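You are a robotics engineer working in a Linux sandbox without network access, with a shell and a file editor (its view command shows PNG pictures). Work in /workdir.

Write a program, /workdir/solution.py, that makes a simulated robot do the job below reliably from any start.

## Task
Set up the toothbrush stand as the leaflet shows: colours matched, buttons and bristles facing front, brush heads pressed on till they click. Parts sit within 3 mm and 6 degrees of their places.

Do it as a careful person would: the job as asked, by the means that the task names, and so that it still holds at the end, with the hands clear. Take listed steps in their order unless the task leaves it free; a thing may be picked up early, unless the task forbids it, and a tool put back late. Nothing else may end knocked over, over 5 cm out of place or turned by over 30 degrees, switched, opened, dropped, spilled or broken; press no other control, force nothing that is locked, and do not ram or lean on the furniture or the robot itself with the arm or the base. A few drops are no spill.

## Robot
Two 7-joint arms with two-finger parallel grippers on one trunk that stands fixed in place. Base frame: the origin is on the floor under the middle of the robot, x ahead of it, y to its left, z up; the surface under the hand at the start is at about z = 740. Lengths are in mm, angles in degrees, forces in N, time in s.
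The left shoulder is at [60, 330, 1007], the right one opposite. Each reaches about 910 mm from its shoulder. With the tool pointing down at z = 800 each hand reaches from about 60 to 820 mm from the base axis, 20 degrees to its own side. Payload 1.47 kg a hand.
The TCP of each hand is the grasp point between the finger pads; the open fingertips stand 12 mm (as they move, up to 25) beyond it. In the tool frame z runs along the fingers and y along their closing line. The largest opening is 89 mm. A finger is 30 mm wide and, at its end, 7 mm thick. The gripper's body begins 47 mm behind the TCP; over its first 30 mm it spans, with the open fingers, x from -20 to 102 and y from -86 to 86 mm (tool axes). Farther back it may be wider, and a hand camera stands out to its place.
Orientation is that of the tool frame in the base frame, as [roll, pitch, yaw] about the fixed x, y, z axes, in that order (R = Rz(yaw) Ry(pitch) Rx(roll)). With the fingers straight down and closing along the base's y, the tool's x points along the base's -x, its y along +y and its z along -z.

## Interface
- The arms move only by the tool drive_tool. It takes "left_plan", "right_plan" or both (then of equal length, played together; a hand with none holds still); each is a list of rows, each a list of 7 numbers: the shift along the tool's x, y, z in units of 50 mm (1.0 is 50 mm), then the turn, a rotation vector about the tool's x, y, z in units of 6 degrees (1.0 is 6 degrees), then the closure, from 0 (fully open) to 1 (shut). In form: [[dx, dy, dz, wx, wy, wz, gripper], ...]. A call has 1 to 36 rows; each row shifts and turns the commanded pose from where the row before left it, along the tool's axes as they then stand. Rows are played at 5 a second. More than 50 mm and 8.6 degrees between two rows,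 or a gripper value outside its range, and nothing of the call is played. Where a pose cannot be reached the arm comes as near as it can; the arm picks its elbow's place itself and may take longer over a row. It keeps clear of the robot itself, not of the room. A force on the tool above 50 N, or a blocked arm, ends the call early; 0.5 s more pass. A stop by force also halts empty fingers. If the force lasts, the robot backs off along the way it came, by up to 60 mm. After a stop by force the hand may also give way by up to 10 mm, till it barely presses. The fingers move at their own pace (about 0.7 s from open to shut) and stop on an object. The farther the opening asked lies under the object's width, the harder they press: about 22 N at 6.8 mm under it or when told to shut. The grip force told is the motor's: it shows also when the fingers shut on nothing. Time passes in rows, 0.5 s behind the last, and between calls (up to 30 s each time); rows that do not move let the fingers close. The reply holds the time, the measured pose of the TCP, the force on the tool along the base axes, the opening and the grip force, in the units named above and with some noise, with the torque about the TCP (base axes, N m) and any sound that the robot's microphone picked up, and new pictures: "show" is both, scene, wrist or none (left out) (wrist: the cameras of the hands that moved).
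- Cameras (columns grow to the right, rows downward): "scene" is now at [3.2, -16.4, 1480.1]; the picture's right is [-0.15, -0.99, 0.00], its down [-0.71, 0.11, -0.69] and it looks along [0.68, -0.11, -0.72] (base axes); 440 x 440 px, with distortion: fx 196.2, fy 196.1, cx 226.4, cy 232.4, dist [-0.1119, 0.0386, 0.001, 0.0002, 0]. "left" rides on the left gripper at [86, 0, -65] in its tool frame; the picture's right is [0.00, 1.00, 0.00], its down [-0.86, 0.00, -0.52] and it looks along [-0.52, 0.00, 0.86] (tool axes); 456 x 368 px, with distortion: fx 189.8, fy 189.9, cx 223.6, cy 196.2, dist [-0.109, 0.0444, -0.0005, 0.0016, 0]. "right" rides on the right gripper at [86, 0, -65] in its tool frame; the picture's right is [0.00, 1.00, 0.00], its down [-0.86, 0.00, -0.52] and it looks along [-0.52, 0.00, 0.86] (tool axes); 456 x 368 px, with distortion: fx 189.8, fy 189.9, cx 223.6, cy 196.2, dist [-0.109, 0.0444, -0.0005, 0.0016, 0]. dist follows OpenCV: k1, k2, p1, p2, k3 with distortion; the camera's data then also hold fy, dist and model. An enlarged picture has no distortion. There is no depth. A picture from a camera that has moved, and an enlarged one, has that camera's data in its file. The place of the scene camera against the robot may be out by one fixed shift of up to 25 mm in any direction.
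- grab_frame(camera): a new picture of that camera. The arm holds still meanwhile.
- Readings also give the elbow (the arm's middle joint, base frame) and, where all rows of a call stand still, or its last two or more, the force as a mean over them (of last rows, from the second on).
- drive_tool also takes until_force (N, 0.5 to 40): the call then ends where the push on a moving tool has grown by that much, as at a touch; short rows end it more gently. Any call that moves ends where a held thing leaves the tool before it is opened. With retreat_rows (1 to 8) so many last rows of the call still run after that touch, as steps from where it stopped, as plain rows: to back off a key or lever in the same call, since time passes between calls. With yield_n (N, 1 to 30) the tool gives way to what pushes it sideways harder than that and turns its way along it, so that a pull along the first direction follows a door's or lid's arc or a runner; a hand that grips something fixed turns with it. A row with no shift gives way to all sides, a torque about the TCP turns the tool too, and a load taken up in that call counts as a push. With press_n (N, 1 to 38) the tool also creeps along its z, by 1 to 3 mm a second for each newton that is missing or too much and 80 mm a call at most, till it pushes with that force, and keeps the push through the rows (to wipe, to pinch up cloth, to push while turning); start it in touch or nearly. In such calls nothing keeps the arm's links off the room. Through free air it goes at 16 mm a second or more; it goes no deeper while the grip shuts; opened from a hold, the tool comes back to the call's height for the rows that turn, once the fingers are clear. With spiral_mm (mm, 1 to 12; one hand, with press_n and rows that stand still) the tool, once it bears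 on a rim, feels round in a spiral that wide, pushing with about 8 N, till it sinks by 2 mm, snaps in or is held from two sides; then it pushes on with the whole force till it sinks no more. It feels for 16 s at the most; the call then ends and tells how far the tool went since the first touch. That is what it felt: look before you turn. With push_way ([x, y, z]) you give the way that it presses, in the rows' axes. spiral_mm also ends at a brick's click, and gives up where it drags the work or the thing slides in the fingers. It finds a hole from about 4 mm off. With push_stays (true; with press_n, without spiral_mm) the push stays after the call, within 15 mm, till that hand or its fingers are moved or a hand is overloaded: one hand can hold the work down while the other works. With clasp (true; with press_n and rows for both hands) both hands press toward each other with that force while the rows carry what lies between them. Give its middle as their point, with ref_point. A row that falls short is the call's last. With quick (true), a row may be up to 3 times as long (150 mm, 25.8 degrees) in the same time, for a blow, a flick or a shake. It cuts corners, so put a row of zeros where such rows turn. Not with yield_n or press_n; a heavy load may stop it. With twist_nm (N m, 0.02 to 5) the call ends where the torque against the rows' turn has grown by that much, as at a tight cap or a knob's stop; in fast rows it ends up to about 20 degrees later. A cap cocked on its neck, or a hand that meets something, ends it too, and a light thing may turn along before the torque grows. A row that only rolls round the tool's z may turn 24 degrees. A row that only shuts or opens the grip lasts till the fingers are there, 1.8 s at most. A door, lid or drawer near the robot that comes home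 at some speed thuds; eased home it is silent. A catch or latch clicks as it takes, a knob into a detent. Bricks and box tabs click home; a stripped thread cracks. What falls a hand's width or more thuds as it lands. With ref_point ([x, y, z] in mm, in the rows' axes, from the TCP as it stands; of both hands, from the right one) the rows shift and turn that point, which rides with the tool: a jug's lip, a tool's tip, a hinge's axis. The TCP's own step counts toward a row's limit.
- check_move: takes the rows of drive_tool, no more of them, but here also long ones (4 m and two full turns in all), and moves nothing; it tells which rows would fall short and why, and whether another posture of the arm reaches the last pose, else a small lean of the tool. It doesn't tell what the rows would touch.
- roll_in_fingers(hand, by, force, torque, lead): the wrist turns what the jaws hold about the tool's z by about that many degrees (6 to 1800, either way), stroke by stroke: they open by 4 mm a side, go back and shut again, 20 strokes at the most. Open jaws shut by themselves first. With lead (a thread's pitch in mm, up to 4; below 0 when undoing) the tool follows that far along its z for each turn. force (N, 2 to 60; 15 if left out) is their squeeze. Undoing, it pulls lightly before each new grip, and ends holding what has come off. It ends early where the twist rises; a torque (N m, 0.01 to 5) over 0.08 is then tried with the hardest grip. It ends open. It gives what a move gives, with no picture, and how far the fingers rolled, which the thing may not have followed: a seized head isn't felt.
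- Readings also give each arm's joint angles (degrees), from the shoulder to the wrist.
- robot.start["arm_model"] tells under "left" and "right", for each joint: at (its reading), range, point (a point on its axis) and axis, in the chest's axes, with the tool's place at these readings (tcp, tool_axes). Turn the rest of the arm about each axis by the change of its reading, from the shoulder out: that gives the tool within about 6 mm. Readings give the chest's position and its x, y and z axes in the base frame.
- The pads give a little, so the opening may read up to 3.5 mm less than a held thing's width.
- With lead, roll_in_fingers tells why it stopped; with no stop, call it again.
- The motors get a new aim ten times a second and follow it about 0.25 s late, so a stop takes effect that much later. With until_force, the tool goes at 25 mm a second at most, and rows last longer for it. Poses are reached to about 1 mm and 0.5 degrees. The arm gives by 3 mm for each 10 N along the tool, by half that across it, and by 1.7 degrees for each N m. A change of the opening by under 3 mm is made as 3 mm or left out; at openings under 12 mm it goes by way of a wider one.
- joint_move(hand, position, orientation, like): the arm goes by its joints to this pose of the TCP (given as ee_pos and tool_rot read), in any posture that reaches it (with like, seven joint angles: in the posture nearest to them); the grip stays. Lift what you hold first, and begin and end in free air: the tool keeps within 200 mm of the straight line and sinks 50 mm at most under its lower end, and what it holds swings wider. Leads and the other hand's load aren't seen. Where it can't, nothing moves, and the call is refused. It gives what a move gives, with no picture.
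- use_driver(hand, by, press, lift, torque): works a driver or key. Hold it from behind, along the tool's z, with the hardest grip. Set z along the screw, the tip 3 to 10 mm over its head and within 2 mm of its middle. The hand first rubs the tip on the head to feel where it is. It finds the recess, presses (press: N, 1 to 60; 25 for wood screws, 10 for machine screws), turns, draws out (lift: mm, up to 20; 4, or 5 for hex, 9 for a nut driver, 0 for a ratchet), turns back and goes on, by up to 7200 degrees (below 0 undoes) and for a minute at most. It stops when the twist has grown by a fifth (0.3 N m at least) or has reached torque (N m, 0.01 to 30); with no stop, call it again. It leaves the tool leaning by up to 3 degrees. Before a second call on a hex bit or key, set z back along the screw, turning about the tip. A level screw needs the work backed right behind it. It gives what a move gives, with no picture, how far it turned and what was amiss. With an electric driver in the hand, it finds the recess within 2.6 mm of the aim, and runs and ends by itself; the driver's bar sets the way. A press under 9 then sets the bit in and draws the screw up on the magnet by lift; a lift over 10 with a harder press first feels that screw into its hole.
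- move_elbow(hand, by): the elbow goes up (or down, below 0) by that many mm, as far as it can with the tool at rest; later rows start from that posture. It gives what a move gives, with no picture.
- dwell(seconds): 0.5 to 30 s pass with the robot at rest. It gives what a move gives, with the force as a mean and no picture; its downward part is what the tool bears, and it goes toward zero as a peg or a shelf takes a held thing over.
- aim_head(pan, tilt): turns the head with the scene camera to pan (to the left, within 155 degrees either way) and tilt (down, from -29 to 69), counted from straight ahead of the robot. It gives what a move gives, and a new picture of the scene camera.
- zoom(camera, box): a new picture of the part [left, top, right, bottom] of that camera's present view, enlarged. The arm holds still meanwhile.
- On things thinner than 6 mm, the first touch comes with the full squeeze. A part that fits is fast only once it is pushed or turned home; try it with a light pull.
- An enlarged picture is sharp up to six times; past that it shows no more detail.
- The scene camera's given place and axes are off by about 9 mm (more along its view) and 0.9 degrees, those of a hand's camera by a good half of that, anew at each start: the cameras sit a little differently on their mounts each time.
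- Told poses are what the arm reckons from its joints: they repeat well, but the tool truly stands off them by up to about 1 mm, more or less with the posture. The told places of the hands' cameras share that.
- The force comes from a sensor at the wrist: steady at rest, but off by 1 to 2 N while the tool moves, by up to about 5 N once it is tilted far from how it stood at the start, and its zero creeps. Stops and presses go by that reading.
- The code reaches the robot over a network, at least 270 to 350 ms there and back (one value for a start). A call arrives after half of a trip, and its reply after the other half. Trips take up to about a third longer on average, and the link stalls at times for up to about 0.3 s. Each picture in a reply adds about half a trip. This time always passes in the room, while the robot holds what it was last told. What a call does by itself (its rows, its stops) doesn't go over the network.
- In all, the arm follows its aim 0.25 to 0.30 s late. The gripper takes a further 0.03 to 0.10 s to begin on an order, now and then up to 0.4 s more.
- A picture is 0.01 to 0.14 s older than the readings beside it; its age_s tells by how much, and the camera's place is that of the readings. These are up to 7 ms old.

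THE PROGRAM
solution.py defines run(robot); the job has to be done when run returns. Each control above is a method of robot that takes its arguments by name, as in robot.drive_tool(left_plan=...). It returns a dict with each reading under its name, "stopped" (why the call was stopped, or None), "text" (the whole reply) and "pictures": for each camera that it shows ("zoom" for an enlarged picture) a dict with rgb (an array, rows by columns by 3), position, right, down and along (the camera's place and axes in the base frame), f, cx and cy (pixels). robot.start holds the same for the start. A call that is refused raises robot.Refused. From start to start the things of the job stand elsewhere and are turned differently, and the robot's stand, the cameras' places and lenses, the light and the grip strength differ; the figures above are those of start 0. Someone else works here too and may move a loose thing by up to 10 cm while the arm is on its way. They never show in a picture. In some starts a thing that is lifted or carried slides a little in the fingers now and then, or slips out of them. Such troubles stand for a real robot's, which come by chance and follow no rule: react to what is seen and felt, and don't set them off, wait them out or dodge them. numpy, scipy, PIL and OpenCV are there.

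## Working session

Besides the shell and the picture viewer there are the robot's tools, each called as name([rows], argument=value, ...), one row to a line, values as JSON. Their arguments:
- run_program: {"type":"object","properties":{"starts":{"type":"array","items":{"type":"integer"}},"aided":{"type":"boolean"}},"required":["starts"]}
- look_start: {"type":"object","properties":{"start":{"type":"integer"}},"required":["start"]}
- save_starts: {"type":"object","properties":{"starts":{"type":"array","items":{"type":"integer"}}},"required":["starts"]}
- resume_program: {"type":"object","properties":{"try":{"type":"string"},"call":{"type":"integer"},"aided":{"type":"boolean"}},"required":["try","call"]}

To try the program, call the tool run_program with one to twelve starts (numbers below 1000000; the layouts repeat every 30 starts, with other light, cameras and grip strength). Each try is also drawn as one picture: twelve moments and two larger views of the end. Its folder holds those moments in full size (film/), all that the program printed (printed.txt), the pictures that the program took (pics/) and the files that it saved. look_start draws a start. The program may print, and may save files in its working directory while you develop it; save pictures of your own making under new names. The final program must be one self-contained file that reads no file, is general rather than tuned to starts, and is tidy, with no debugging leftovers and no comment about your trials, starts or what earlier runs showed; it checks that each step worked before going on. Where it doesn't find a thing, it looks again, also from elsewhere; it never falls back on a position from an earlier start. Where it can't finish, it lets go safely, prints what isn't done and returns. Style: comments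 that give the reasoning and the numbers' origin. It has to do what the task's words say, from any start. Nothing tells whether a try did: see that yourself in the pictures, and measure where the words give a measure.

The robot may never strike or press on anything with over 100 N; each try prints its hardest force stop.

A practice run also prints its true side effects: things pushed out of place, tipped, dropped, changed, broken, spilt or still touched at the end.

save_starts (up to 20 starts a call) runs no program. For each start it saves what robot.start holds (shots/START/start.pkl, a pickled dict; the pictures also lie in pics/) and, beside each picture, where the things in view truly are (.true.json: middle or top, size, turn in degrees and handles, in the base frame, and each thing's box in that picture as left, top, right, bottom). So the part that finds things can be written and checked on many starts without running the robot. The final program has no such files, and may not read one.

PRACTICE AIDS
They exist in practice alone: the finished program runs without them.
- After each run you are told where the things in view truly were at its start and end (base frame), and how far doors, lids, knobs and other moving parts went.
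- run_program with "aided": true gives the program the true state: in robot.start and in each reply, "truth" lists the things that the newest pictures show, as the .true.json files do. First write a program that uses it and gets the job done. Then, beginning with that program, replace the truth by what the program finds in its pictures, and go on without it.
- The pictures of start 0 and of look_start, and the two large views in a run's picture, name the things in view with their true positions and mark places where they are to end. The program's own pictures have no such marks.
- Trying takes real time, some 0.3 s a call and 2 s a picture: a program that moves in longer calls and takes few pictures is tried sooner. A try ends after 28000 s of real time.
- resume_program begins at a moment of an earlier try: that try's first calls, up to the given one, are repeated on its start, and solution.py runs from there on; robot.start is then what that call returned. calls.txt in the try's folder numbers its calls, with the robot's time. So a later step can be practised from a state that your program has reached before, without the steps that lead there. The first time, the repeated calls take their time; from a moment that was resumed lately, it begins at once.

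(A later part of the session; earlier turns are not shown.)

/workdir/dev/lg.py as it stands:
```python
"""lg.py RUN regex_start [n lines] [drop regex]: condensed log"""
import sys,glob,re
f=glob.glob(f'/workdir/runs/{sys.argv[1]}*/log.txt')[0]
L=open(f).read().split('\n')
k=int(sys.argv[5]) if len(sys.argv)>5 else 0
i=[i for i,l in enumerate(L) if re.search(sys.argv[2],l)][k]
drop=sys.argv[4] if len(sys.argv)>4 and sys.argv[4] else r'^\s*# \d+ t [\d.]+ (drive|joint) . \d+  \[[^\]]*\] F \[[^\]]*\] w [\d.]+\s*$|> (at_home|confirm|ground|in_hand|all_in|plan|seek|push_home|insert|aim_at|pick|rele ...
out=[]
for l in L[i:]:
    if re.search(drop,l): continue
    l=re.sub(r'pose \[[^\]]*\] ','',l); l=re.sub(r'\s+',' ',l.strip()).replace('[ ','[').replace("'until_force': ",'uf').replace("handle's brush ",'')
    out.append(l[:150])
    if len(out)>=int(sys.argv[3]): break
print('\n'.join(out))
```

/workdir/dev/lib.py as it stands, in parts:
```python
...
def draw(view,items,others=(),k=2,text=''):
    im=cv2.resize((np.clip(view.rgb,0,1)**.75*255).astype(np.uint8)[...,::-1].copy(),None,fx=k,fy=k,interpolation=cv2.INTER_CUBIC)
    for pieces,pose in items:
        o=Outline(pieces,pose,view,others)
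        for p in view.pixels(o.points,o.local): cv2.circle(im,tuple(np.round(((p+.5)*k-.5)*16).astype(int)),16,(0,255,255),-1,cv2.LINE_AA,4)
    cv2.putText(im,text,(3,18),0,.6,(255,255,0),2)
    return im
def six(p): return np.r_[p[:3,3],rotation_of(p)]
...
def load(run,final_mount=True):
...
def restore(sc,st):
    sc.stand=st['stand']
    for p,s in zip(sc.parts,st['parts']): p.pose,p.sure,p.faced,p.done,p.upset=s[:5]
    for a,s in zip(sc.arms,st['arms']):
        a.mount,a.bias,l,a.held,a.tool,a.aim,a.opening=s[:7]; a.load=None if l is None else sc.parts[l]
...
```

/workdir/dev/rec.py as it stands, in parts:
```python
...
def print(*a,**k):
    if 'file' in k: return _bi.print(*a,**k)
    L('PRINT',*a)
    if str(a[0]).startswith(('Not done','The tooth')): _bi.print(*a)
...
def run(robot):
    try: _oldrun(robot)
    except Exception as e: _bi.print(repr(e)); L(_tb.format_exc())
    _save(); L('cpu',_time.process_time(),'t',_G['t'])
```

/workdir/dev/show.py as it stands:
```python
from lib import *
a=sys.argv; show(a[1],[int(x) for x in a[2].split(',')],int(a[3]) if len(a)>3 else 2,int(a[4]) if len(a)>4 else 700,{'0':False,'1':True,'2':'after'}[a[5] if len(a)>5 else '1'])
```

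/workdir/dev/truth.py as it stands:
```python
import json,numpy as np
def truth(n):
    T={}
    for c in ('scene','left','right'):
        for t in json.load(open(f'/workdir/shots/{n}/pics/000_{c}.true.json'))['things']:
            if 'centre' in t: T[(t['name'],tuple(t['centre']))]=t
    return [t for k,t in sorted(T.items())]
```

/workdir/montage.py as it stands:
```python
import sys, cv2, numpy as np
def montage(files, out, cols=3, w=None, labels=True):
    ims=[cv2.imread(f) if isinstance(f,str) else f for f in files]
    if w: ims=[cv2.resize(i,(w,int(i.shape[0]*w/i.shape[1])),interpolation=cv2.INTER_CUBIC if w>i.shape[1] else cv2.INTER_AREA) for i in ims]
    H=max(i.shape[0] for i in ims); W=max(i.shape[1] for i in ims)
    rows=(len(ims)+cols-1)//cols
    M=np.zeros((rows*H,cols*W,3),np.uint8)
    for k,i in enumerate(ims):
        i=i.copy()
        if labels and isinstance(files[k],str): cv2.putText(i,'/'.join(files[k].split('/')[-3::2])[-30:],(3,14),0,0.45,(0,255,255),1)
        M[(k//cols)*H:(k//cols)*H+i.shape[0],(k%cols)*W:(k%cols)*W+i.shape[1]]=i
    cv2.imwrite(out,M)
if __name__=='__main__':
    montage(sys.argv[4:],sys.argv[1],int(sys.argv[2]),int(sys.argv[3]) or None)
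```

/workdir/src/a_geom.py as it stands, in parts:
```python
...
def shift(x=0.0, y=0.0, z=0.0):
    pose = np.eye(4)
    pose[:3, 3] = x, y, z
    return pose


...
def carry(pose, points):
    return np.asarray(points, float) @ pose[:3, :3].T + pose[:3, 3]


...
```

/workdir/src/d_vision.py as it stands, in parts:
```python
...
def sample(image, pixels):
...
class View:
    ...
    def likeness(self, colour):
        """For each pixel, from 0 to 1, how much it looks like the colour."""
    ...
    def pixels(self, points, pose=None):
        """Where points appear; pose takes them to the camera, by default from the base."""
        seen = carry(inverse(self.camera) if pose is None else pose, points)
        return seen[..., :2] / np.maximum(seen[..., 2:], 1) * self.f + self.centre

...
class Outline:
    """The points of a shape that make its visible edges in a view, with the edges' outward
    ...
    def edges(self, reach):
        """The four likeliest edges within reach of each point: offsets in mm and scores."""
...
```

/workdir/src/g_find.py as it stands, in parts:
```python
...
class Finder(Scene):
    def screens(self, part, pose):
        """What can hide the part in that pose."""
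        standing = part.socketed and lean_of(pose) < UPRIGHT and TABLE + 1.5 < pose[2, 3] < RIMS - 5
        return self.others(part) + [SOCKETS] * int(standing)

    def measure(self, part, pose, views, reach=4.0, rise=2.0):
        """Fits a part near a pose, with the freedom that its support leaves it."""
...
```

View /workdir/tmp/t.png

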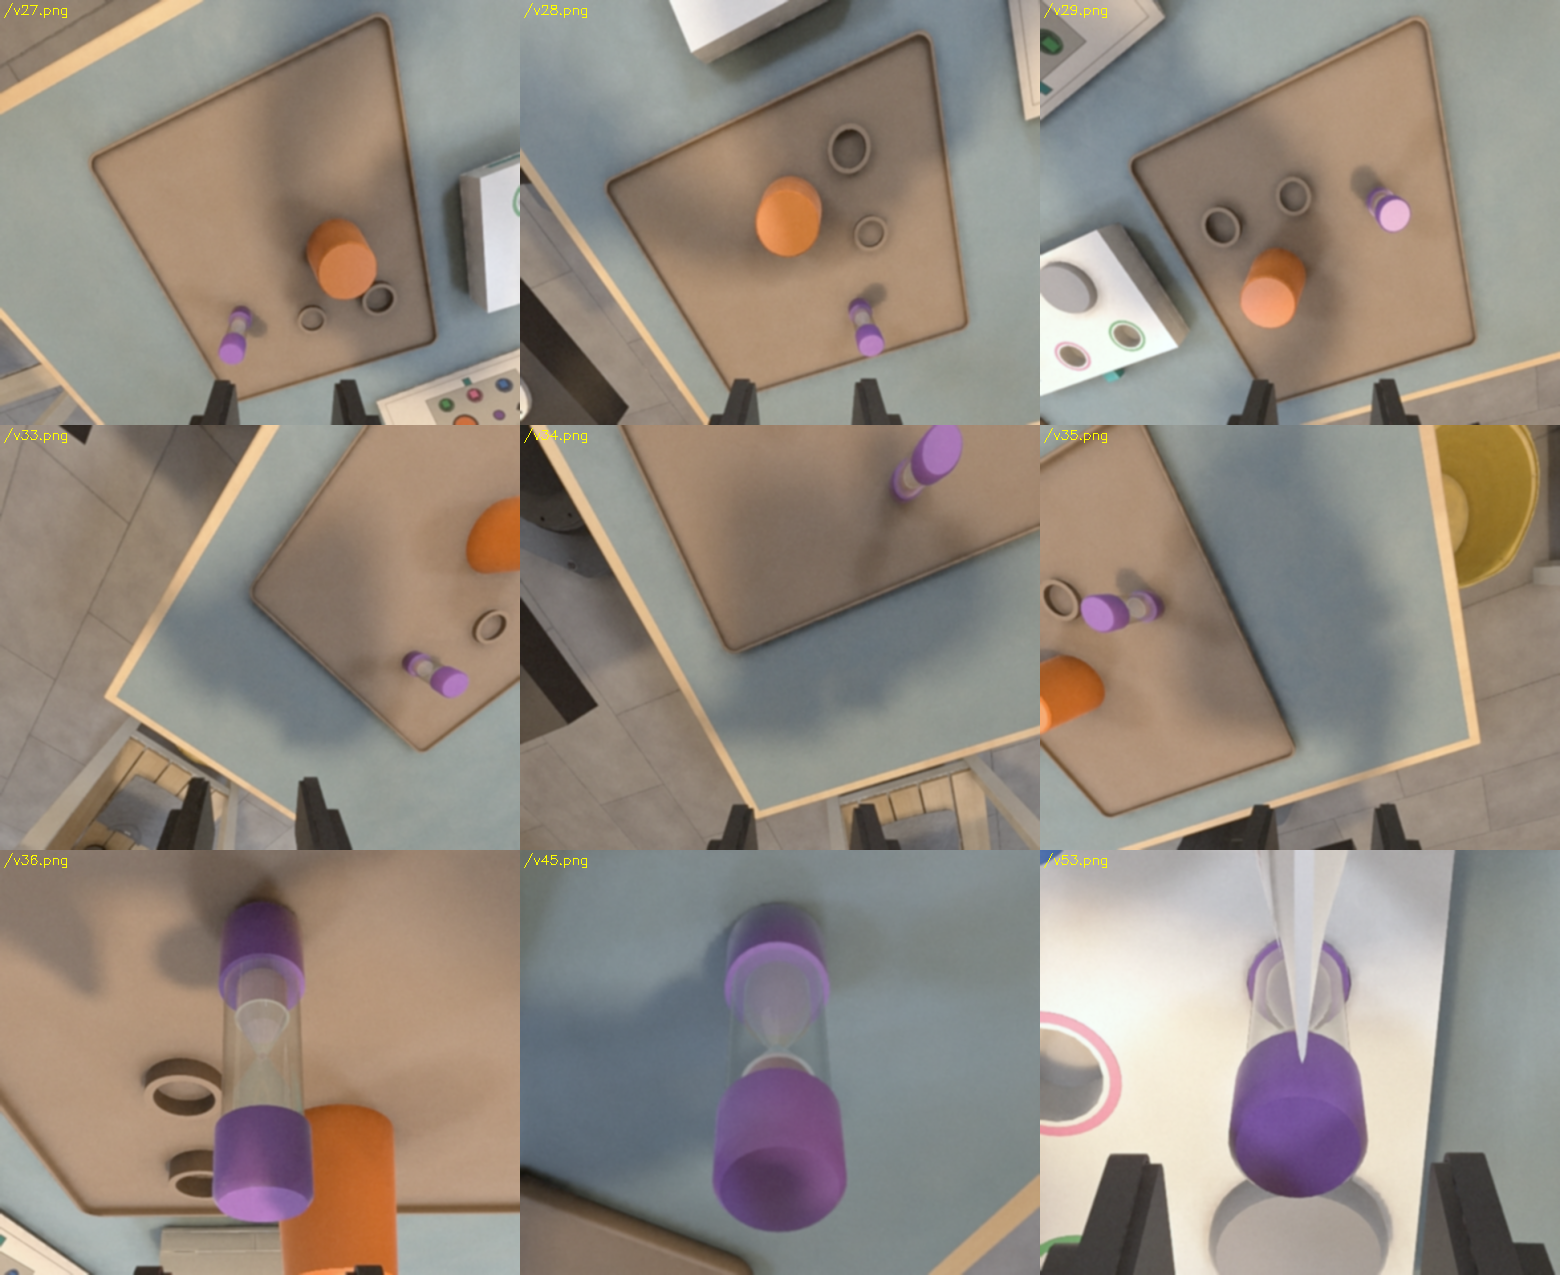

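```bash
cd /workdir/dev && python3 show.py 019_start13 37,38,39,40,41,42 3 520 0; cat t12.py; python3 t12.py 019_start13 27 timer
```

```text
"""t12.py RUN firstview part: replay a search on three survey views"""
from lib import *
sc,V,d=load(sys.argv[1]); n=int(sys.argv[2]); restore(sc,d['views'][n+2]['state'])
p=[p for p in sc.parts if sys.argv[3] in p.name][0]; vs=V[n:n+3]; c=p.pose[:3,3] if p.pose is not None else carry(sc.stand,(-10,290*p.side,0))
p.sure=False
print([(t['name'],t['centre'],t['yaw'],t['tilt']) for t in d['views'][n+2]['truth'] if 'centre' in t and (t['tilt']>3 or type(p).__name__.lower() in t['name'])])
for poses,slack in (("standing", 2.0), ("fallen", 2.0), ("propped", 4.0)):
    t=time.time(); r=getattr(p,poses)(); ok=sc.seek(p,vs,c,r,slack); print(poses,len(r),ok,'%.1f s'%(time.time()-t),ok and (carry(p.pose,p.middle),lean_of(p.pose),sc.measure(p,p.pose,vs)[1]))
    if ok: break
ims=[]
for v in vs: f=f'/tmp/v{v.n}.png'; cv2.imwrite(f,draw(v,[(p.pieces,p.pose)] if p.sure else [])); ims.append(f)
import subprocess; subprocess.run(['python3','/workdir/montage.py','/workdir/tmp/t.png','3','520']+ims)
[('sand timer', [553.0, -393.0, 787.0], -54.0, 0)]
standing 1 False 0.1 s False
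fallen 34 False 0.1 s False
propped 66 False 0.5 s False
```

View /workdir/tmp/t.png

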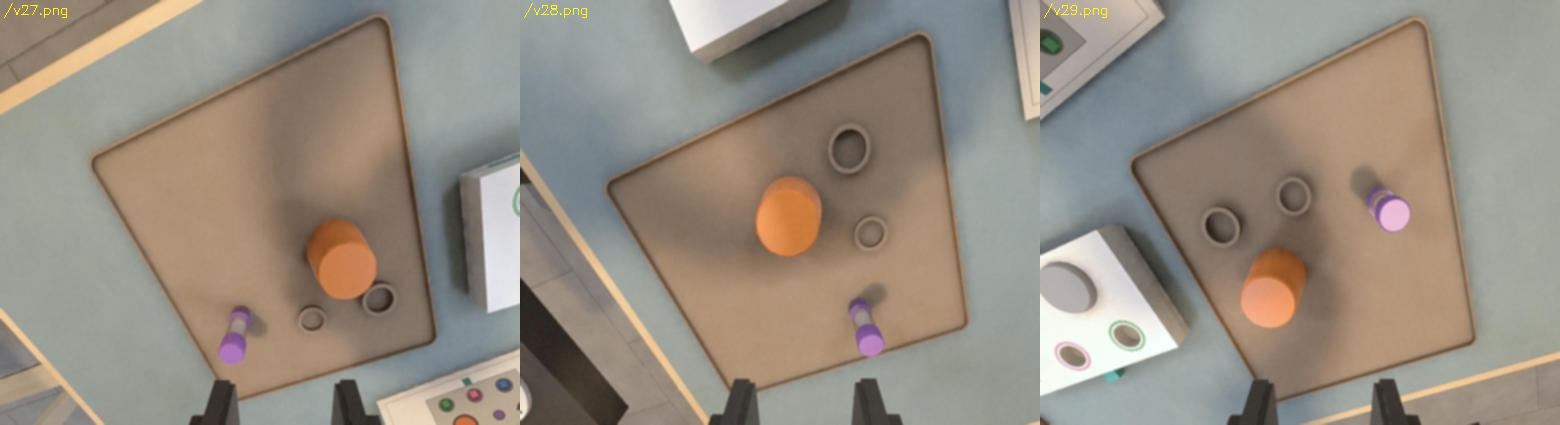

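```bash
cd /workdir/dev && cat > /tmp/a.py <<'E'
from lib import *
sc,V,d=load('019_start13'); n=27; restore(sc,d['views'][n+2]['state'])
p=sc.parts[2]; vs=V[n:n+3]
pose=shift(556,-391,743)
pose2,f=sc.measure(p,pose,vs); print(six(pose2),f)
for v in vs: print(sc.measure(p,pose,[v])[1])
for c,pt in p.keys:
    for v in vs:
        px=v.pixels(carry(pose2,[pt])); print(pt,sample(v.hsv,px),sample(v.likeness(c),px))
ims=[]
for v in vs:
    o=Outline(p.pieces,pose2,v,sc.screens(p,pose2)); off,s=o.edges(1.5)
    good=(s*(np.abs(off)<1.5*np.hypot(.35,.6/o.scale)[:,None])).max(1)
    im=draw(v,[],k=8)
    px=v.pixels(o.points,o.local)
    for q,g in zip(px,good): cv2.circle(im,tuple(np.round((q+.5)*8).astype(int)),3,(0,255,255) if g>.15 else (0,0,255),-1)
    c=(px.mean(0)*8).astype(int); im=im[max(0,c[1]-300):c[1]+300,c[0]-300:c[0]+300]
    f=f'/tmp/v{v.n}.png'; cv2.imwrite(f,im); ims.append(f)
import subprocess; subprocess.run(['python3','/workdir/montage.py','/workdir/tmp/t.png','3','520']+ims)
E
cp /tmp/a.py a.py; python3 a.py
```

```text
[ 556.39 -391.46  742.63   -0.      0.      0.  ] 0.5899908099919846
0.6820610964872118
0.6589686286851909
0.2776131907228491
(0, 0, 76) [[288.24   0.46   0.67]] [1.]
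(0, 0, 76) [[293.73   0.39   0.69]] [1.]
(0, 0, 76) [[325.86   0.26   0.9 ]] [0.]
(0, 0, 16) [[23.    0.22  0.55]] [0.]
(0, 0, 16) [[236.38   0.16   0.52]] [0.]
(0, 0, 16) [[276.87   0.5    0.42]] [1.]
```

View /workdir/tmp/t.png

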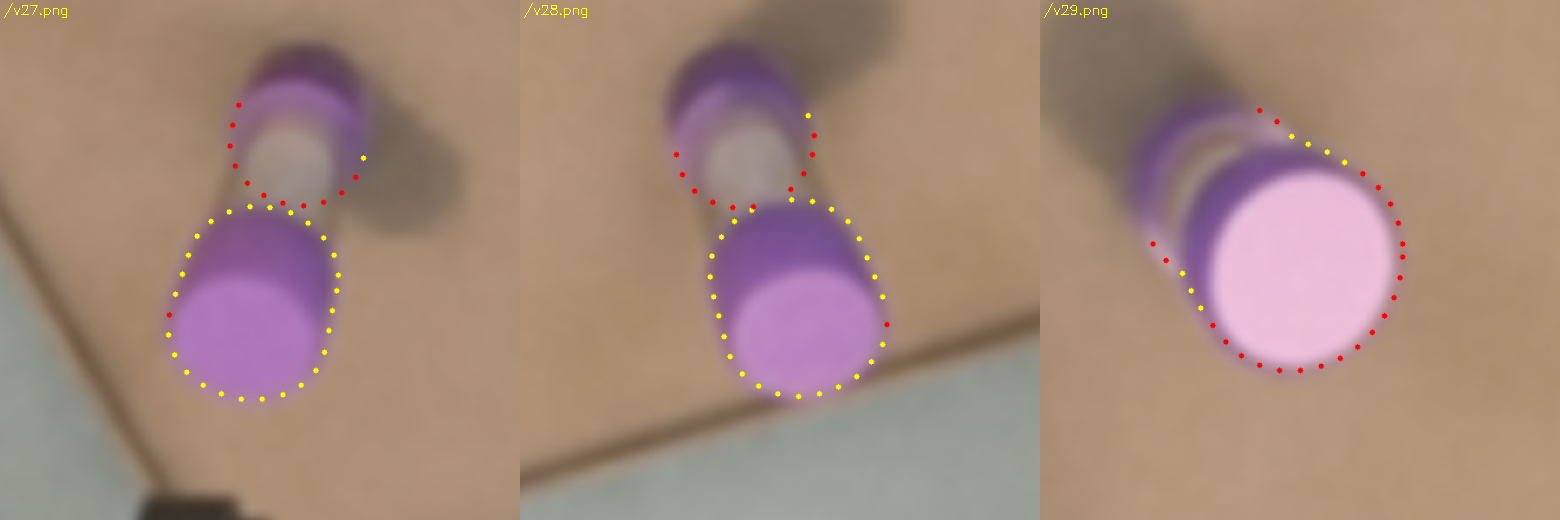

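```bash
cd /workdir/dev && python3 show.py 019_start13 37,38,39,40,41,42 3 520 0
```

```text
(no output)
```

View /workdir/tmp/t.png

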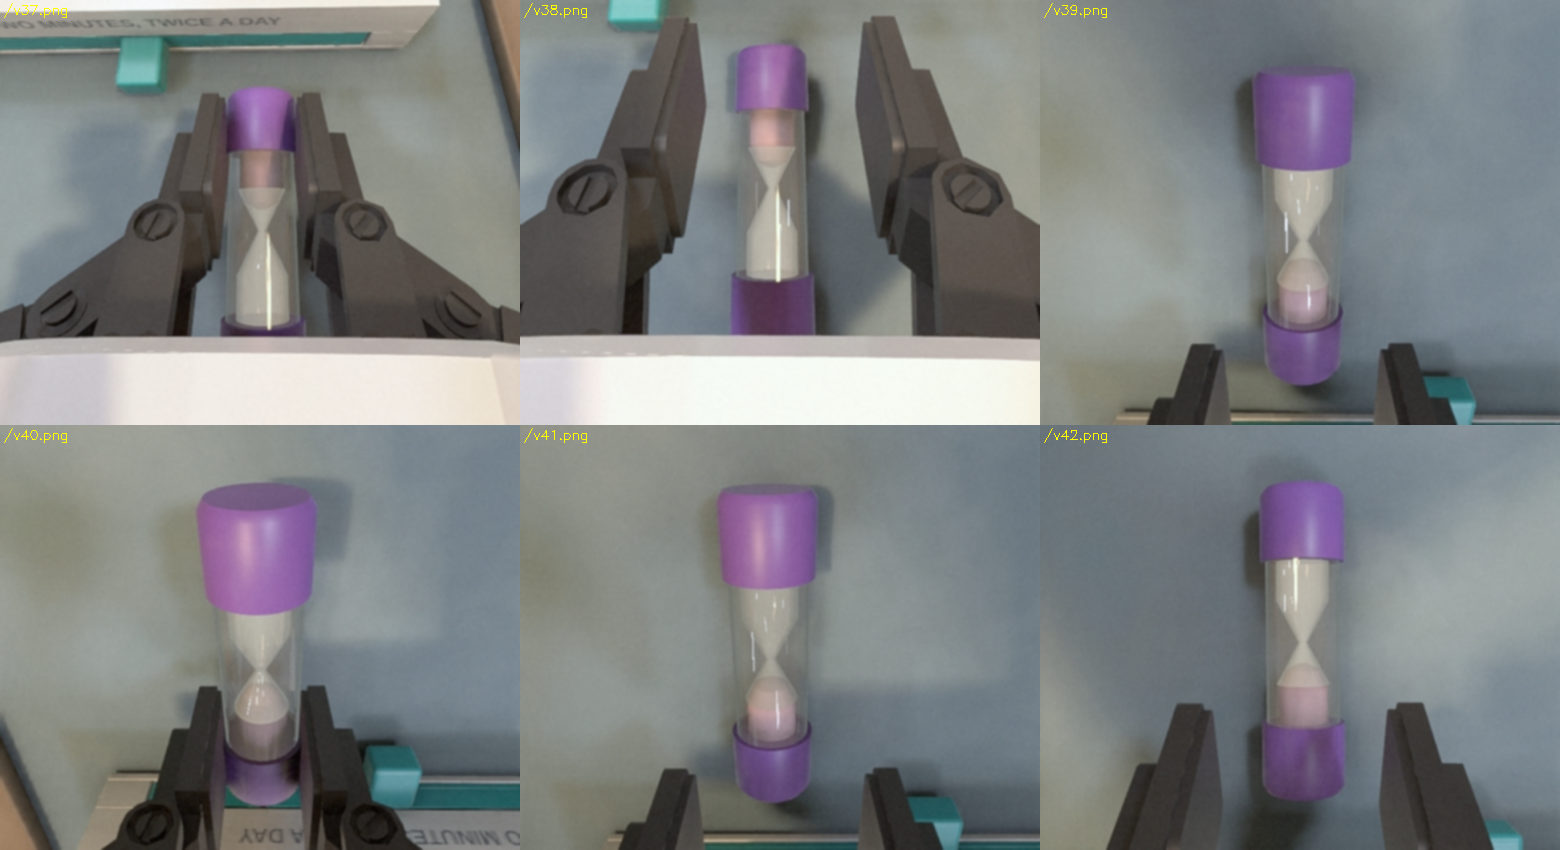

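```bash
cd /workdir/dev && python3 lg.py 019_start2 'review paste tube' 14; echo ...; python3 lg.py 019_start2 'install paste tube' 44 '' 1
```

```text
> review paste tube
> check paste tube
view 107 call 488
fit [0.15 0.51 0.37 -0.11 -0.05 6.32] 0.69
< confirm True yaw 5.5 mine-true [0.26 -0.11 1.18] dyaw 5.5 tilt 0
< at_home False off seat [0.16 0.51 1.69 -0.11 -0.04 5.53] | off home [0.16 0.51 1.69 -0.11 -0.04 5.53]
> review sand timer
> check sand timer
view 108 call 491
fit [0.37 0.18 1.77 -0.05 0.09 -0. ] 0.88
< confirm True yaw 44.6 mine-true [-0.74 0.73 1.09] dyaw -153.4 tilt 0
< at_home True off seat [0.14 0.39 1.09 -0.07 0.07 44.67] | off home [0.14 0.39 1.09 -0.07 0.07 44.67]
> review beaker
> check beaker
...
> install paste tube
< at_home False off seat [0.16 0.51 1.69 -0.11 -0.04 5.53] | off home [0.16 0.51 1.69 -0.11 -0.04 5.53]
view 119 call 525
view 120 call 528
fit [0.12 0.08 1.58 -0.02 0.02 -5.33] 0.94
< confirm True yaw 0.1 mine-true [0.29 -0.62 2.76] dyaw 0.1 tilt 0
# 530 t 900.0 drive l 14 {uf4} [541.1 56.5 875.7] F [-0.1 0.4 0.9] w 35.6
> twist left paste tube
view 121 call 535
fit [0.37 0.18 1.22 -0.02 0.04 0. ] 0.95
< confirm True yaw 0.1 mine-true [0.58 -0.53 3.98] dyaw 0.1 tilt 0
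< at_home False off seat [0.37 0.18 4.49 -0.02 0.04 0.2 ] | off home [0.37 0.18 4.49 -0.02 0.04 0.2 ]
view 122 call 539
view 123 call 542
fit [0.4 0.05 -0.14 -0.01 0.04 -0.03] 0.92
< confirm True yaw 0.1 mine-true [0.6 -0.68 3.84] dyaw 0.1 tilt 0
# 544 t 916.2 drive l 15 {uf4} [542. 55.9 876.4] F [-0.1 0.6 0.9] w 36.1
# 546 t 919.6 drive l 8 {uf4.0} [542.1 56.4 876.2] F [-0.1 0.5 0.9] w 14.1 stopped in row 5
view 124 call 549
fit [0.22 0.2 0.57 -0.03 0.01 -0.18] 0.92
< confirm True yaw -0.1 mine-true [0.39 -0.51 4.41] dyaw -0.1 tilt 0
< at_home False off seat [0.22 0.2 4.92 -0.02 0.01 -0.06] | off home [0.22 0.2 4.92 -0.02 0.01 -0.06]
view 125 call 553
view 126 call 556
fit [0.18 0.02 -0.46 -0.01 0.01 0.16] 0.92
< confirm True yaw 0.0 mine-true [0.35 -0.71 3.95] dyaw 0.0 tilt 0
# 558 t 933.6 drive l 15 {uf4} [541. 57. 876.1] F [0. 0.5 0.7] w 35.6
# 560 t 937.2 drive l 8 {uf4.0} [541.1 57.1 876.1] F [-0.2 0.2 1.4] w 13.6 stopped in row 5
view 127 call 563
fit [0.43 0.11 0.33 -0.02 0.04 -0.21] 0.94
< confirm True yaw -0.2 mine-true [0.64 -0.61 4.18] dyaw -0.2 tilt 0
< at_home False off seat [0.43 0.11 4.69 -0.01 0.05 -0.11] | off home [0.43 0.11 4.69 -0.01 0.05 -0.11]
view 128 call 567
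view 129 call 570
fit [0.37 0.09 0.06 -0.01 0.03 -0.06] 0.94
< confirm True yaw -0.2 mine-true [0.57 -0.64 4.24] dyaw -0.2 tilt 0
# 572 t 950.8 drive l 15 {uf4} [541.2 57.9 877.1] F [-0.2 0.3 0.9] w 35.6
# 574 t 954.1 drive l 8 {uf4.0} [541.5 58.1 877.3] F [-0.2 0.4 1.3] w 13.2 stopped in row 5
view 130 call 577
fit [0.12 0.2 0.25 -0.02 -0. 0.24] 0.93
< confirm True yaw 0.0 mine-true [0.28 -0.52 4.5 ] dyaw 0.0 tilt 0
< at_home False off seat [0.12 0.2 5. -0.01 0. 0.07] | off home [0.12 0.2 5. -0.01 0. 0.07]
view 131 call 581
view 132 call 584
```

```bash
cd /workdir/dev && python3 lg.py 019_start10 'install drip pan' 75
```

```text
> install drip pan
< at_home False off seat [-114.78 -288.26 -5.58 -0. 0. 3.13] | off home [-114.78 -288.26 -5.58 -0. 0. 3.13]
view 19 call 66
view 20 call 69
fit [-0.42 -0.73 3.31 0. 0. -0.31] 0.96
< confirm True yaw 2.9 mine-true [-0.45 1.2 0.01] dyaw -0.1 tilt 0
# 71 t 135.4 drive r 6 {uf4} [360.7 -374.9 771.9] F [-0.4 -0.1 -0.1] w 31.9
view 21 call 75
fit [0.27 0.09 0.17 0.2 0.36 -0.05] 0.93
< in_hand None held [16.31 -0.15 29.84 -179.28 0.16 -13.42] mine-true [-0.91 0.23 0.33] dyaw 0.4 tilt 0
fit [-0.32 -0.53 -0. 0. -0. -0.02] 0.04
# 79 t 152.3 drive r 36 {uf4.0} [446.4 -83.9 773.4] F [-0.8 0. 1.6] w 18.0
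# 80 t 156.4 drive r 30 {uf4.0} [460.5 -83.6 773.4] F [0.7 0. 2.5] w 18.0 stopped in row 16
# 81 t 159.8 drive r 16 {uf4.0} [469.9 -84.2 773.5] F [-0.2 0. 0.9] w 18.0 stopped in row 12
# 82 t 161.1 drive r 6 {uf4.0} [470.2 -84.1 773.5] F [-0.1 -0.3 0.4] w 18.0 stopped in row 2
< push_home False
view 22 call 84
fit [0.1 0.1 -0.02 0.21 -0.06 -0.04] 0.93
< in_hand None held [16.41 -0.25 29.88 -179.09 0.07 -13.31] mine-true [-0.77 0.8 0.12] dyaw 0.4 tilt 0
fit [0.1 -0.42 0. 0. 0. -0.01] 0.05
# 88 t 169.9 drive r 36 {uf4.0} [413.4 -83.8 772.9] F [-0.9 0.2 -0.6] w 18.0 stopped in row 7
# 89 t 171.6 drive r 36 {uf4.0} [413.5 -84. 773.1] F [-0.7 0.1 -0.7] w 18.0 stopped in row 4
< push_home False
# 94 t 179.3 drive r 36 {uf4.0} [417.2 -83.7 775.1] F [-0.8 -0.2 -1. ] w 18.0 stopped in row 12
# 95 t 181.0 drive r 36 {uf4.0} [417.3 -83.9 775.3] F [-0.2 0.1 -2. ] w 18.0 stopped in row 4
< push_home False
# 100 t 188.1 drive r 36 {uf4.0} [413.5 -83.9 772.8] F [-1.2 0.3 -0.6] w 18.0 stopped in row 7
# 101 t 189.8 drive r 36 {uf4.0} [413.5 -84.1 772.7] F [-1.1 0. -0.9] w 18.0 stopped in row 4
< push_home False
# 106 t 197.3 drive r 36 {uf4.0} [417.2 -83.7 773.7] F [-0.4 -0.1 -0.4] w 18.0 stopped in row 10
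# 107 t 198.7 drive r 36 {uf4.0} [416.5 -82.5 774.1] F [-0.8 -0.1 -0.6] w 18.0 stopped in row 3
< push_home False
view 23 call 109
fit [-0.04 0.02 -0.02 0.03 0.07 -0.05] 0.94
< in_hand None held [16.37 -0.28 29.89 -179.05 -0.01 -13.41] mine-true [-0.63 0.58 -0.37] dyaw 0.1 tilt 1
fit [0.3 -0.51 -0. 0. 0. -0.03] 0.06
# 113 t 212.1 drive r 36 {uf4.0} [446. -83.7 775.2] F [-0.8 0.3 -1.9] w 18.0
# 114 t 219.1 drive r 30 {uf4.0} [475.6 -83.7 775.2] F [-0.3 0.3 -3.9] w 18.0 stopped in row 30
> look_at_stand right
view 24 call 119
< look_at_stand v24 [525.79 -83.37 781. 0. -0. -0.08]
fit [-1.22 0.62 -0.09 -0. -0. -0.09] 0.69
< confirm True yaw -0.1 mine-true [-1.76 1.21 1.34] dyaw -0.1 tilt 0
< at_home True off seat [-0.58 0.6 1.09 0.24 0.17 -0.03] | off home [-0.58 0.6 1.09 0.24 0.17 -0.03]
> install paste tube
< at_home False off seat [-80.75 -285.51 -17.86 0. 0. -43.25] | off home [-80.75 -285.51 -17.86 0. 0. -43.25]
> straighten right
view 25 call 125
view 26 call 128
fit [0.33 0.16 1.15 0. -0. 1.13] 0.94
< confirm True yaw -42.2 mine-true [0.13 1.03 2.78] dyaw 1.8 tilt 0
# 130 t 250.5 drive r 14 {uf4} [507.6 -283.9 854.7] F [-0.2 0.2 -0.1] w 35.2
view 27 call 134
fit [0.42 -0.12 0.39 -0.04 -0.22 -0. ] 0.69
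fit [0.45 -0.39 4.59 -0.15 -0.22 -0. ] 0.71
fit [-0.03 0.07 -2.86 0.02 -0.05 -0.02] 0.43
fit [-0.18 0.15 -0.3 0.06 0.02 -0.02] 0.51
fit [0.51 -13.43 2.45 -8.16 -0.26 0.02] 0.71
fit [0.61 10.42 0.4 6.22 -0.32 -0.04] 0.71
fit [-0.23 -3.98 -0.34 -2.16 0.11 -0. ] 0.32
fit [0.33 6.71 2.14 3.86 -0.13 -0. ] 0.47
< in_hand None held [0.06 0.41 110.21 127.04 127.27 -0.2 ] mine-true [-0.46 0.77 -0.11] dyaw -0.1 tilt 1
fit [-0.04 -0.12 0.01 -0. 0. 0.01] 1.00
# 138 t 267.0 drive r 23 {uf4.0} [589.9 0.8 874. ] F [-0.3 0.1 0.3] w 13.2 stopped in row 23
view 28 call 141
fit [0.35 -0.08 1.15 0. 0.07 1.69] 0.76
< confirm True yaw 1.6 mine-true [-0.66 0.46 0.89] dyaw 1.6 tilt 0
< at_home True off seat [0.35 -0.08 1.39 0. 0.07 1.65] | off home [0.35 -0.08 1.39 0. 0.07 1.65]
> install sand timer
< at_home False off seat [-108.93 -306.9 -20.15 -0. 0. 0.08] | off home [-108.93 -306.9 -20.15 -0. 0. 0.08]
view 29 call 145
view 30 call 148
fit [0.64 -0.75 0.84 0. 0. 0. ] 0.79
< confirm True yaw -0.0 mine-true [0.13 1.04 -0.33] dyaw -120.0 tilt 0
# 150 t 282.3 drive r 8 {uf4} [481.8 -365.2 836.1] F [-0.3 0.2 -0.1] w 38.5
```

```bash
cd /workdir/dev && for s in 0 5 7 10; do echo "== $s"; grep -n -B7 -A3 "left the tool" ../runs/019_start$s/log.txt | grep -v "PRINT\|RAISED" | cut -c1-190 | grep -E "# |pick|install" | head -24; done; grep -B6 "left the tool" ../runs/0[01][0-8]*/log.txt | grep "# " | cut -c1-200 | tail -20
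```

```text
== 0
991-  > pick left green hood
992-    # 415 t 756.6 drive l 1  [528.3 340.1 808.8] F [-0.2  0.   0.4] w 29.9  
993-    # 416 t 758.9 drive l 7 {'until_force': 4} [528.8 340.7 782. ] F [-0.2 -0.2  0. ] w 29.9  
994-    # 417 t 760.5 drive l 2  [528.7 340.5 782.1] F [ 0.  -0.2  0.1] w 16.3  
995-  < pick None held [ -5.64   0.06  38.4   -0.19 164.    -0.31] 
996:  # 419 t 768.8 drive l 22  [ 524.7 -105.  1014.3] F [-0.2 -0.1 -0.2] w 0.0 stopped in row 20 (left hand): the held thing left the tool heard: thud, thud
999-    # 420 t 770.0 drive r 1  [ 348.3 -452.4 1108.7] F [-0.2  0.1 -0.1] w 71.2  
1000-    # 421 t 771.5 drive l 2  [ 524.3 -105.4 1014.5] F [-0.4  0.  -0.1] w 16.0  
== 5
116-  > pick right drip pan
117-    # 70 t 142.1 drive r 1  [ 386.5 -239.7  796.3] F [-0.3 -0.3  0.3] w 32.4  
118-    # 71 t 144.4 drive r 7 {'until_force': 4} [ 386.1 -238.9  771.7] F [-0.2 -0.2  0.4] w 32.4  
119-    # 72 t 145.8 drive r 2  [ 386.1 -238.9  771.7] F [ 0.1 -0.1  0.5] w 18.0  
120-  < pick None held [ -17.6     0.02   27.17   -0.11 -179.79    0.01] 
121:  # 74 t 148.2 drive r 10  [395.7 -76.3 794.6] F [ 0.1 -0.5  0.5] w 0.0 stopped in row 6 (right hand): the held thing left the tool 
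124-    # 75 t 149.6 drive r 2  [395.5 -75.9 794.7] F [-0.3 -0.4  0.4] w 16.1  
125-    # 76 t 152.7 drive r 11  [395.2 -77.3 946.2] F [-0.4 -0.5  0.2] w 16.1  
625-  > pick left green handle
626-    # 290 t 507.1 drive l 1  [615.4 436.3 933.7] F [-0.4  0.   0. ] w 39.6  
627-    # 291 t 511.8 drive l 19 {'until_force': 4} [614.9 435.7 859.8] F [-0.6  0.   0.3] w 39.6  
628-    # 292 t 513.3 drive l 2  [615.  435.7 860.2] F [-0.4  0.3  0.3] w 25.7  
629-  < pick None held [  -0.39   -0.02  116.34   31.46 -177.14   -0.05] 
630:  # 294 t 515.7 drive l 23  [579.4 436.1 943.6] F [-0.5  0.5  0. ] w 0.0 stopped in row 5 (left hand): the held thing left the tool 
633-    # 295 t 516.8 drive r 1  [ 347.5 -450.  1088.6] F [-0.2  0.1  0.6] w 70.3  
634-    # 296 t 518.5 drive l 2  [579.5 436.2 943.7] F [-0.1  0.7  0. ] w 16.1  
== 7
415-  > pick left pink handle
416-    # 197 t 356.2 drive l 1  [563.6 324.2 936.8] F [-0.6  0.1 -0.1] w 39.6  
417-    # 198 t 361.1 drive l 20 {'until_force': 4} [564.4 324.2 859.8] F [-0.4  0.4  0.1] w 39.6  
418-    # 199 t 362.6 drive l 2  [564.4 324.1 859.9] F [-0.6  0.2  0.3] w 26.0  
419-  < pick None held [  14.62   -0.04  114.8    44.75 -166.23   -3.2 ] 
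420:  # 201 t 364.9 drive l 17  [536.  324.5 943.8] F [-0.3  0.3 -0.2] w 0.0 stopped in row 4 (left hand): the held thing left the tool 
423-    # 202 t 365.9 drive r 1  [ 347.4 -450.4 1089.6] F [-0.4  0.2  0.5] w 71.2  
424-    # 203 t 367.8 drive l 2  [536.2 324.3 943.9] F [-0.3  0.2 -0.4] w 16.0  
== 10
508-  > pick left blue handle
509-    # 236 t 427.2 drive l 1  [614.7 205.1 935.2] F [-1.1 -0.2 -0.2] w 40.0  
510-    # 237 t 432.0 drive l 19 {'until_force': 4} [614.3 205.6 859. ] F [-1.  -0.3 -0.2] w 40.0  
511-    # 238 t 433.5 drive l 2  [614.3 205.5 859.3] F [-0.9 -0.4  0. ] w 26.0  
512-  < pick None held [ -0.88  -0.01 115.48 -46.75 173.71  -0.04] 
513:  # 240 t 436.0 drive l 9  [573.6 102.3 907.4] F [-1.3 -0.6 -0.3] w 0.0 stopped in row 5 (left hand): the held thing left the tool 
516-    # 241 t 437.1 drive r 1  [ 350.1 -451.7 1091.9] F [-0.7  0.8 -0.5] w 71.3  
517-    # 242 t 438.6 drive l 2  [573.8 102.6 907.3] F [-1.  -0.1 -0.3] w 16.1  
../runs/018_start0/log.txt-    # 129 t 241.7 drive r 1  [ 575.1 -257.7  866.9] F [-0.1  0.2  0. ] w 38.8  
../runs/018_start0/log.txt-    # 130 t 244.3 drive r 8 {'until_force': 4} [ 575.1 -257.   835.5] F [-0.2  0.2  0.2] w 38.8  
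../runs/018_start0/log.txt-    # 131 t 246.0 drive r 2  [ 575.2 -257.1  835.8] F [-0.2  0.1  0.1] w 23.6  
../runs/018_start0/log.txt:  # 133 t 250.3 drive r 17  [506.5  -8.4 883.7] F [-0.3  0.4  0.3] w 0.0 stopped in row 13 (right hand): the held thing left the tool 
../runs/018_start4/log.txt-    # 151 t 271.6 drive l 1  [514.6 335.7 935.9] F [-0.1  0.  -0.1] w 39.5  
../runs/018_start4/log.txt-    # 152 t 276.4 drive l 20 {'until_force': 4} [515.  335.1 860.2] F [ 0.1  0.  -0.1] w 39.5  
../runs/018_start4/log.txt-    # 153 t 277.9 drive l 2  [514.9 335.1 860.2] F [0.  0.1 0.2] w 26.0  
../runs/018_start4/log.txt:  # 155 t 280.3 drive l 24  [480.5 335.1 944.9] F [-0.1 -0.1 -0.1] w 0.0 stopped in row 5 (left hand): the held thing left the tool 
```

```bash
cd /workdir/dev && python3 lg.py 019_start5 'left the tool' 30; python3 show.py 019_start5 21,22,23,24,25,26 3 520 2
```

```text
# 74 t 148.2 drive r 10 [395.7 -76.3 794.6] F [0.1 -0.5 0.5] w 0.0 stopped in row 6 (right hand): the held thing left the tool
PRINT drip pan: the held thing left the tool
> recover
> find drip pan
> survey -90.00 -140.72 0
view 21 call 80
view 22 call 83
view 23 call 86
fit [-0.44 -0.43 0.65 -0.01 -0. 0.32] 0.92
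< confirm True yaw 6.7 mine-true [1.8 -1.25 2.43] dyaw -0.3 tilt 0
fit [-0.11 -0.52 0.79 -0. 0.01 0. ] 0.79
< confirm True yaw 0.0 mine-true [2.55 -0.99 -0.11] dyaw 172.0 tilt 0
< seek True yaw 2.4 mine-true [0.17 -0.62 -1.66] dyaw 0.4 tilt 2 cpu 1.8
< seek False
< at_home False off seat [-90.46 -237.46 0.03 0.01 -0. 2.33] | off home [-90.46 -237.46 0.03 0.01 -0. 2.33]
view 24 call 90
view 25 call 93
fit [2.76 2.19 0.04 0. 0. -2.59] 0.72
< confirm True yaw -0.2 mine-true [2.85 0.82 -1.63] dyaw -2.2 tilt 2
# 95 t 182.6 drive r 7 {uf4} [393. -172.7 785.5] F [0.1 0. 1.3] w 31.9 stopped in row 6
PRINT drip pan: the fingers met something
> recover
> find drip pan
> survey -90.00 -238.07 0
view 26 call 101
view 27 call 104
view 28 call 107
fit [0.19 0.16 -0.76 -0. -0.01 0.24] 0.96
< confirm True yaw 6.9 mine-true [1.96 -1.07 1.66] dyaw -0.1 tilt 0
fit [0.32 -0.27 -0.89 -0. 0. -0. ] 0.75
```

View /workdir/tmp/t.png

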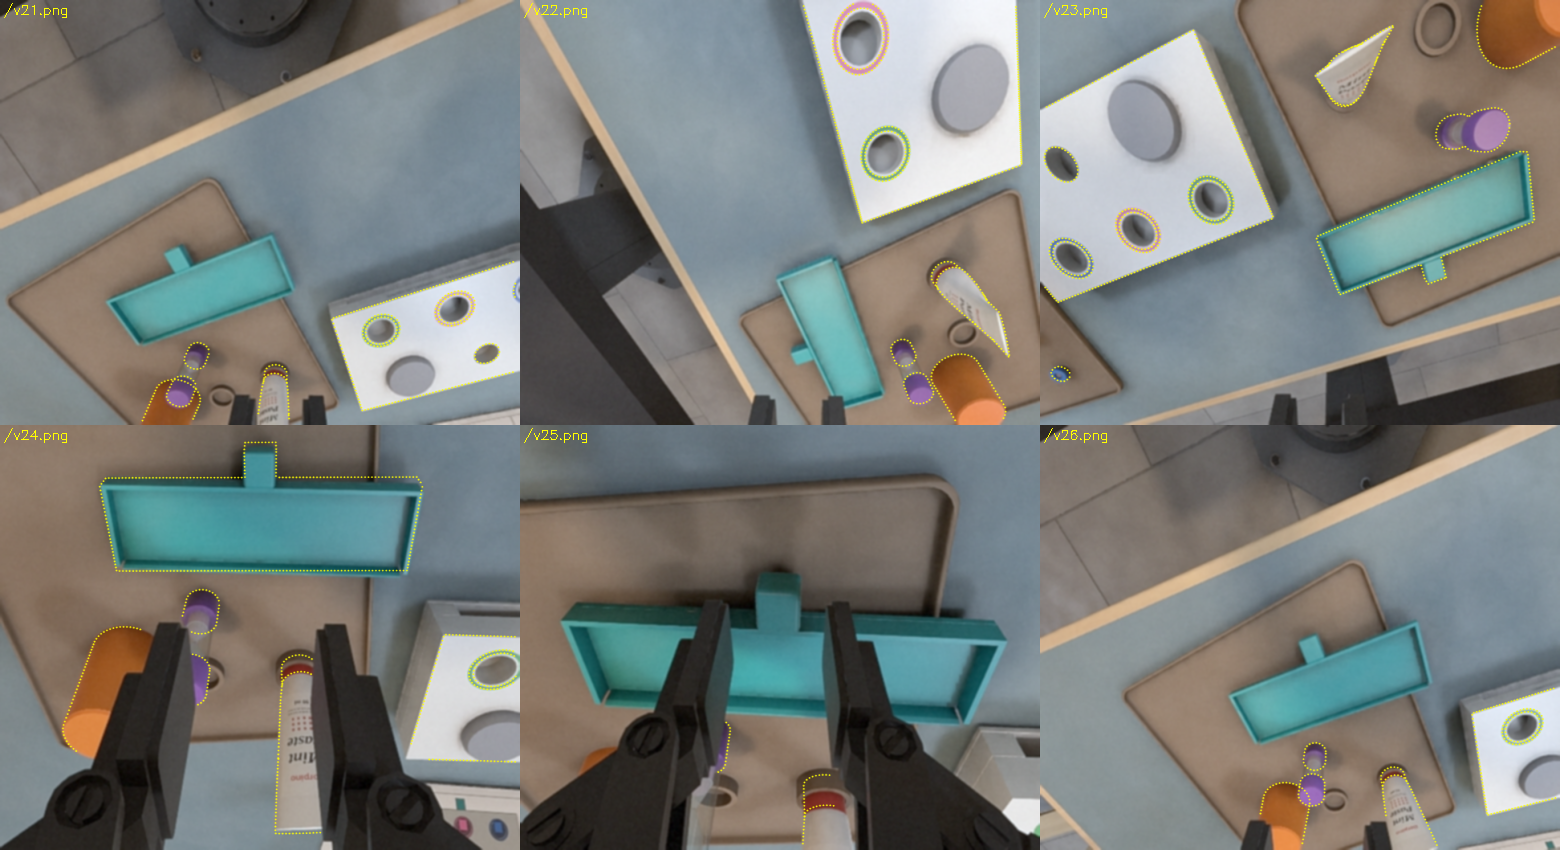

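```bash
cd /workdir/dev && python3 lg.py 019_start10 'install blue hood' 32; grep -n "seek\|confirm" -A1 ../runs/019_start10/log.txt | grep -A1 "blue hood" | grep "<" | cut -c1-170 | head -12
```

```text
> install blue hood
< at_home False off seat [127.92 180.39 -206.36 0.08 0.07 -79.69] | off home [126.73 180.67 -206.41 0. 0.01 -79.26]
> straighten left
view 109 call 532
view 110 call 535
fit [1.26 1.9 -0.32 -0. 0. -1.62] 0.51
< confirm False yaw -79.3 mine-true [-1.53 0.13 2.4 ] dyaw 0.7 tilt 90
< approach RAISED Setback('it is no longer where it was')
PRINT blue hood: it is no longer where it was
> recover
> find blue hood
> survey 20.00 252.67 0
view 111 call 540
view 112 call 543
view 113 call 546
< seek True yaw 9.4 mine-true [-3.37 0.78 2.71] dyaw 89.4 tilt 90 cpu 1.0
< at_home False off seat [126.05 181.05 -206.17 0.08 -0.01 9.07] | off home [124.86 181.31 -206.22 -0.01 -0. 9.49]
view 114 call 550
view 115 call 553
fit [-0.57 -0.48 2.13 -0. 0. 2.38] 0.54
< confirm False yaw 9.4 mine-true [-3.4 0.78 2.59] dyaw 89.4 tilt 90
< approach RAISED Setback('it is no longer where it was')
PRINT blue hood: it is no longer where it was
> recover
> find blue hood
> survey 20.00 253.31 0
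view 116 call 558
view 117 call 561
view 118 call 564
< seek True yaw 6.4 mine-true [-3.07 0.81 2.16] dyaw 86.4 tilt 90 cpu 1.1
< at_home False off seat [126.39 181.07 -206.62 0.07 -0.01 6.28] | off home [125.2 181.34 -206.67 -0.02 -0.01 6.7 ]
view 119 call 568
55:  < seek True pose [540.74 166.42 742.4   -0.     0.    23.13] yaw 23.1 mine-true [-0.26  1.42 -1.2 ] dyaw 1.1 tilt 0 cpu 1.3
663:      < seek True pose [ 649.43  169.35  741.96    0.      0.   -175.65] yaw -175.6 mine-true [-2.57  1.35  2.36] dyaw -94.6 tilt 90 cpu 1.1
1313:      < seek True pose [646.63 169.78 742.31   0.     0.     9.41] yaw 9.4 mine-true [-3.37  0.78  2.71] dyaw 89.4 tilt 90 cpu 1.0
1342:      < seek True pose [646.94 169.81 741.76  -0.    -0.     6.44] yaw 6.4 mine-true [-3.07  0.81  2.16] dyaw 86.4 tilt 90 cpu 1.1
1372:      < seek True pose [646.9  169.76 742.12  -0.    -0.     6.98] yaw 7.0 mine-true [-3.1   0.76  2.52] dyaw 87.0 tilt 90 cpu 1.1
1401:      < seek True pose [646.79 169.84 742.28  -0.    -0.     6.75] yaw 6.7 mine-true [-3.21  0.84  2.68] dyaw 86.7 tilt 90 cpu 1.0
1431:      < seek True pose [646.84 169.8  741.9   -0.     0.     9.51] yaw 9.5 mine-true [-3.16  0.8   2.3 ] dyaw 89.5 tilt 90 cpu 1.0
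1460:      < seek True pose [646.66 169.79 741.95  -0.    -0.     6.59] yaw 6.6 mine-true [-3.34  0.79  2.35] dyaw 86.6 tilt 90 cpu 1.0
```

```bash
cd /workdir/dev && python3 show.py 019_start10 109,110,111,112,113,115 3 520 2; python3 t12.py 019_start10 111 'blue hood' > /tmp/o.txt; cat /tmp/o.txt;  python3 show.py 019_start10 109,110,111,112,113,115 3 520 2
```

```text
[('bristle hood', [650.0, 169.0, 752.0], -170.0, 90), ('bristle hood', [523.0, -85.0, 961.0], -91.0, 0), ('bristle hood', [522.0, -156.0, 960.0], -90.0, 4)]
standing 9 True 0.9 s (array([646.66, 169.79, 754.72]), np.float64(5.806288535313539e-05), np.float64(0.6786352052632341))
```

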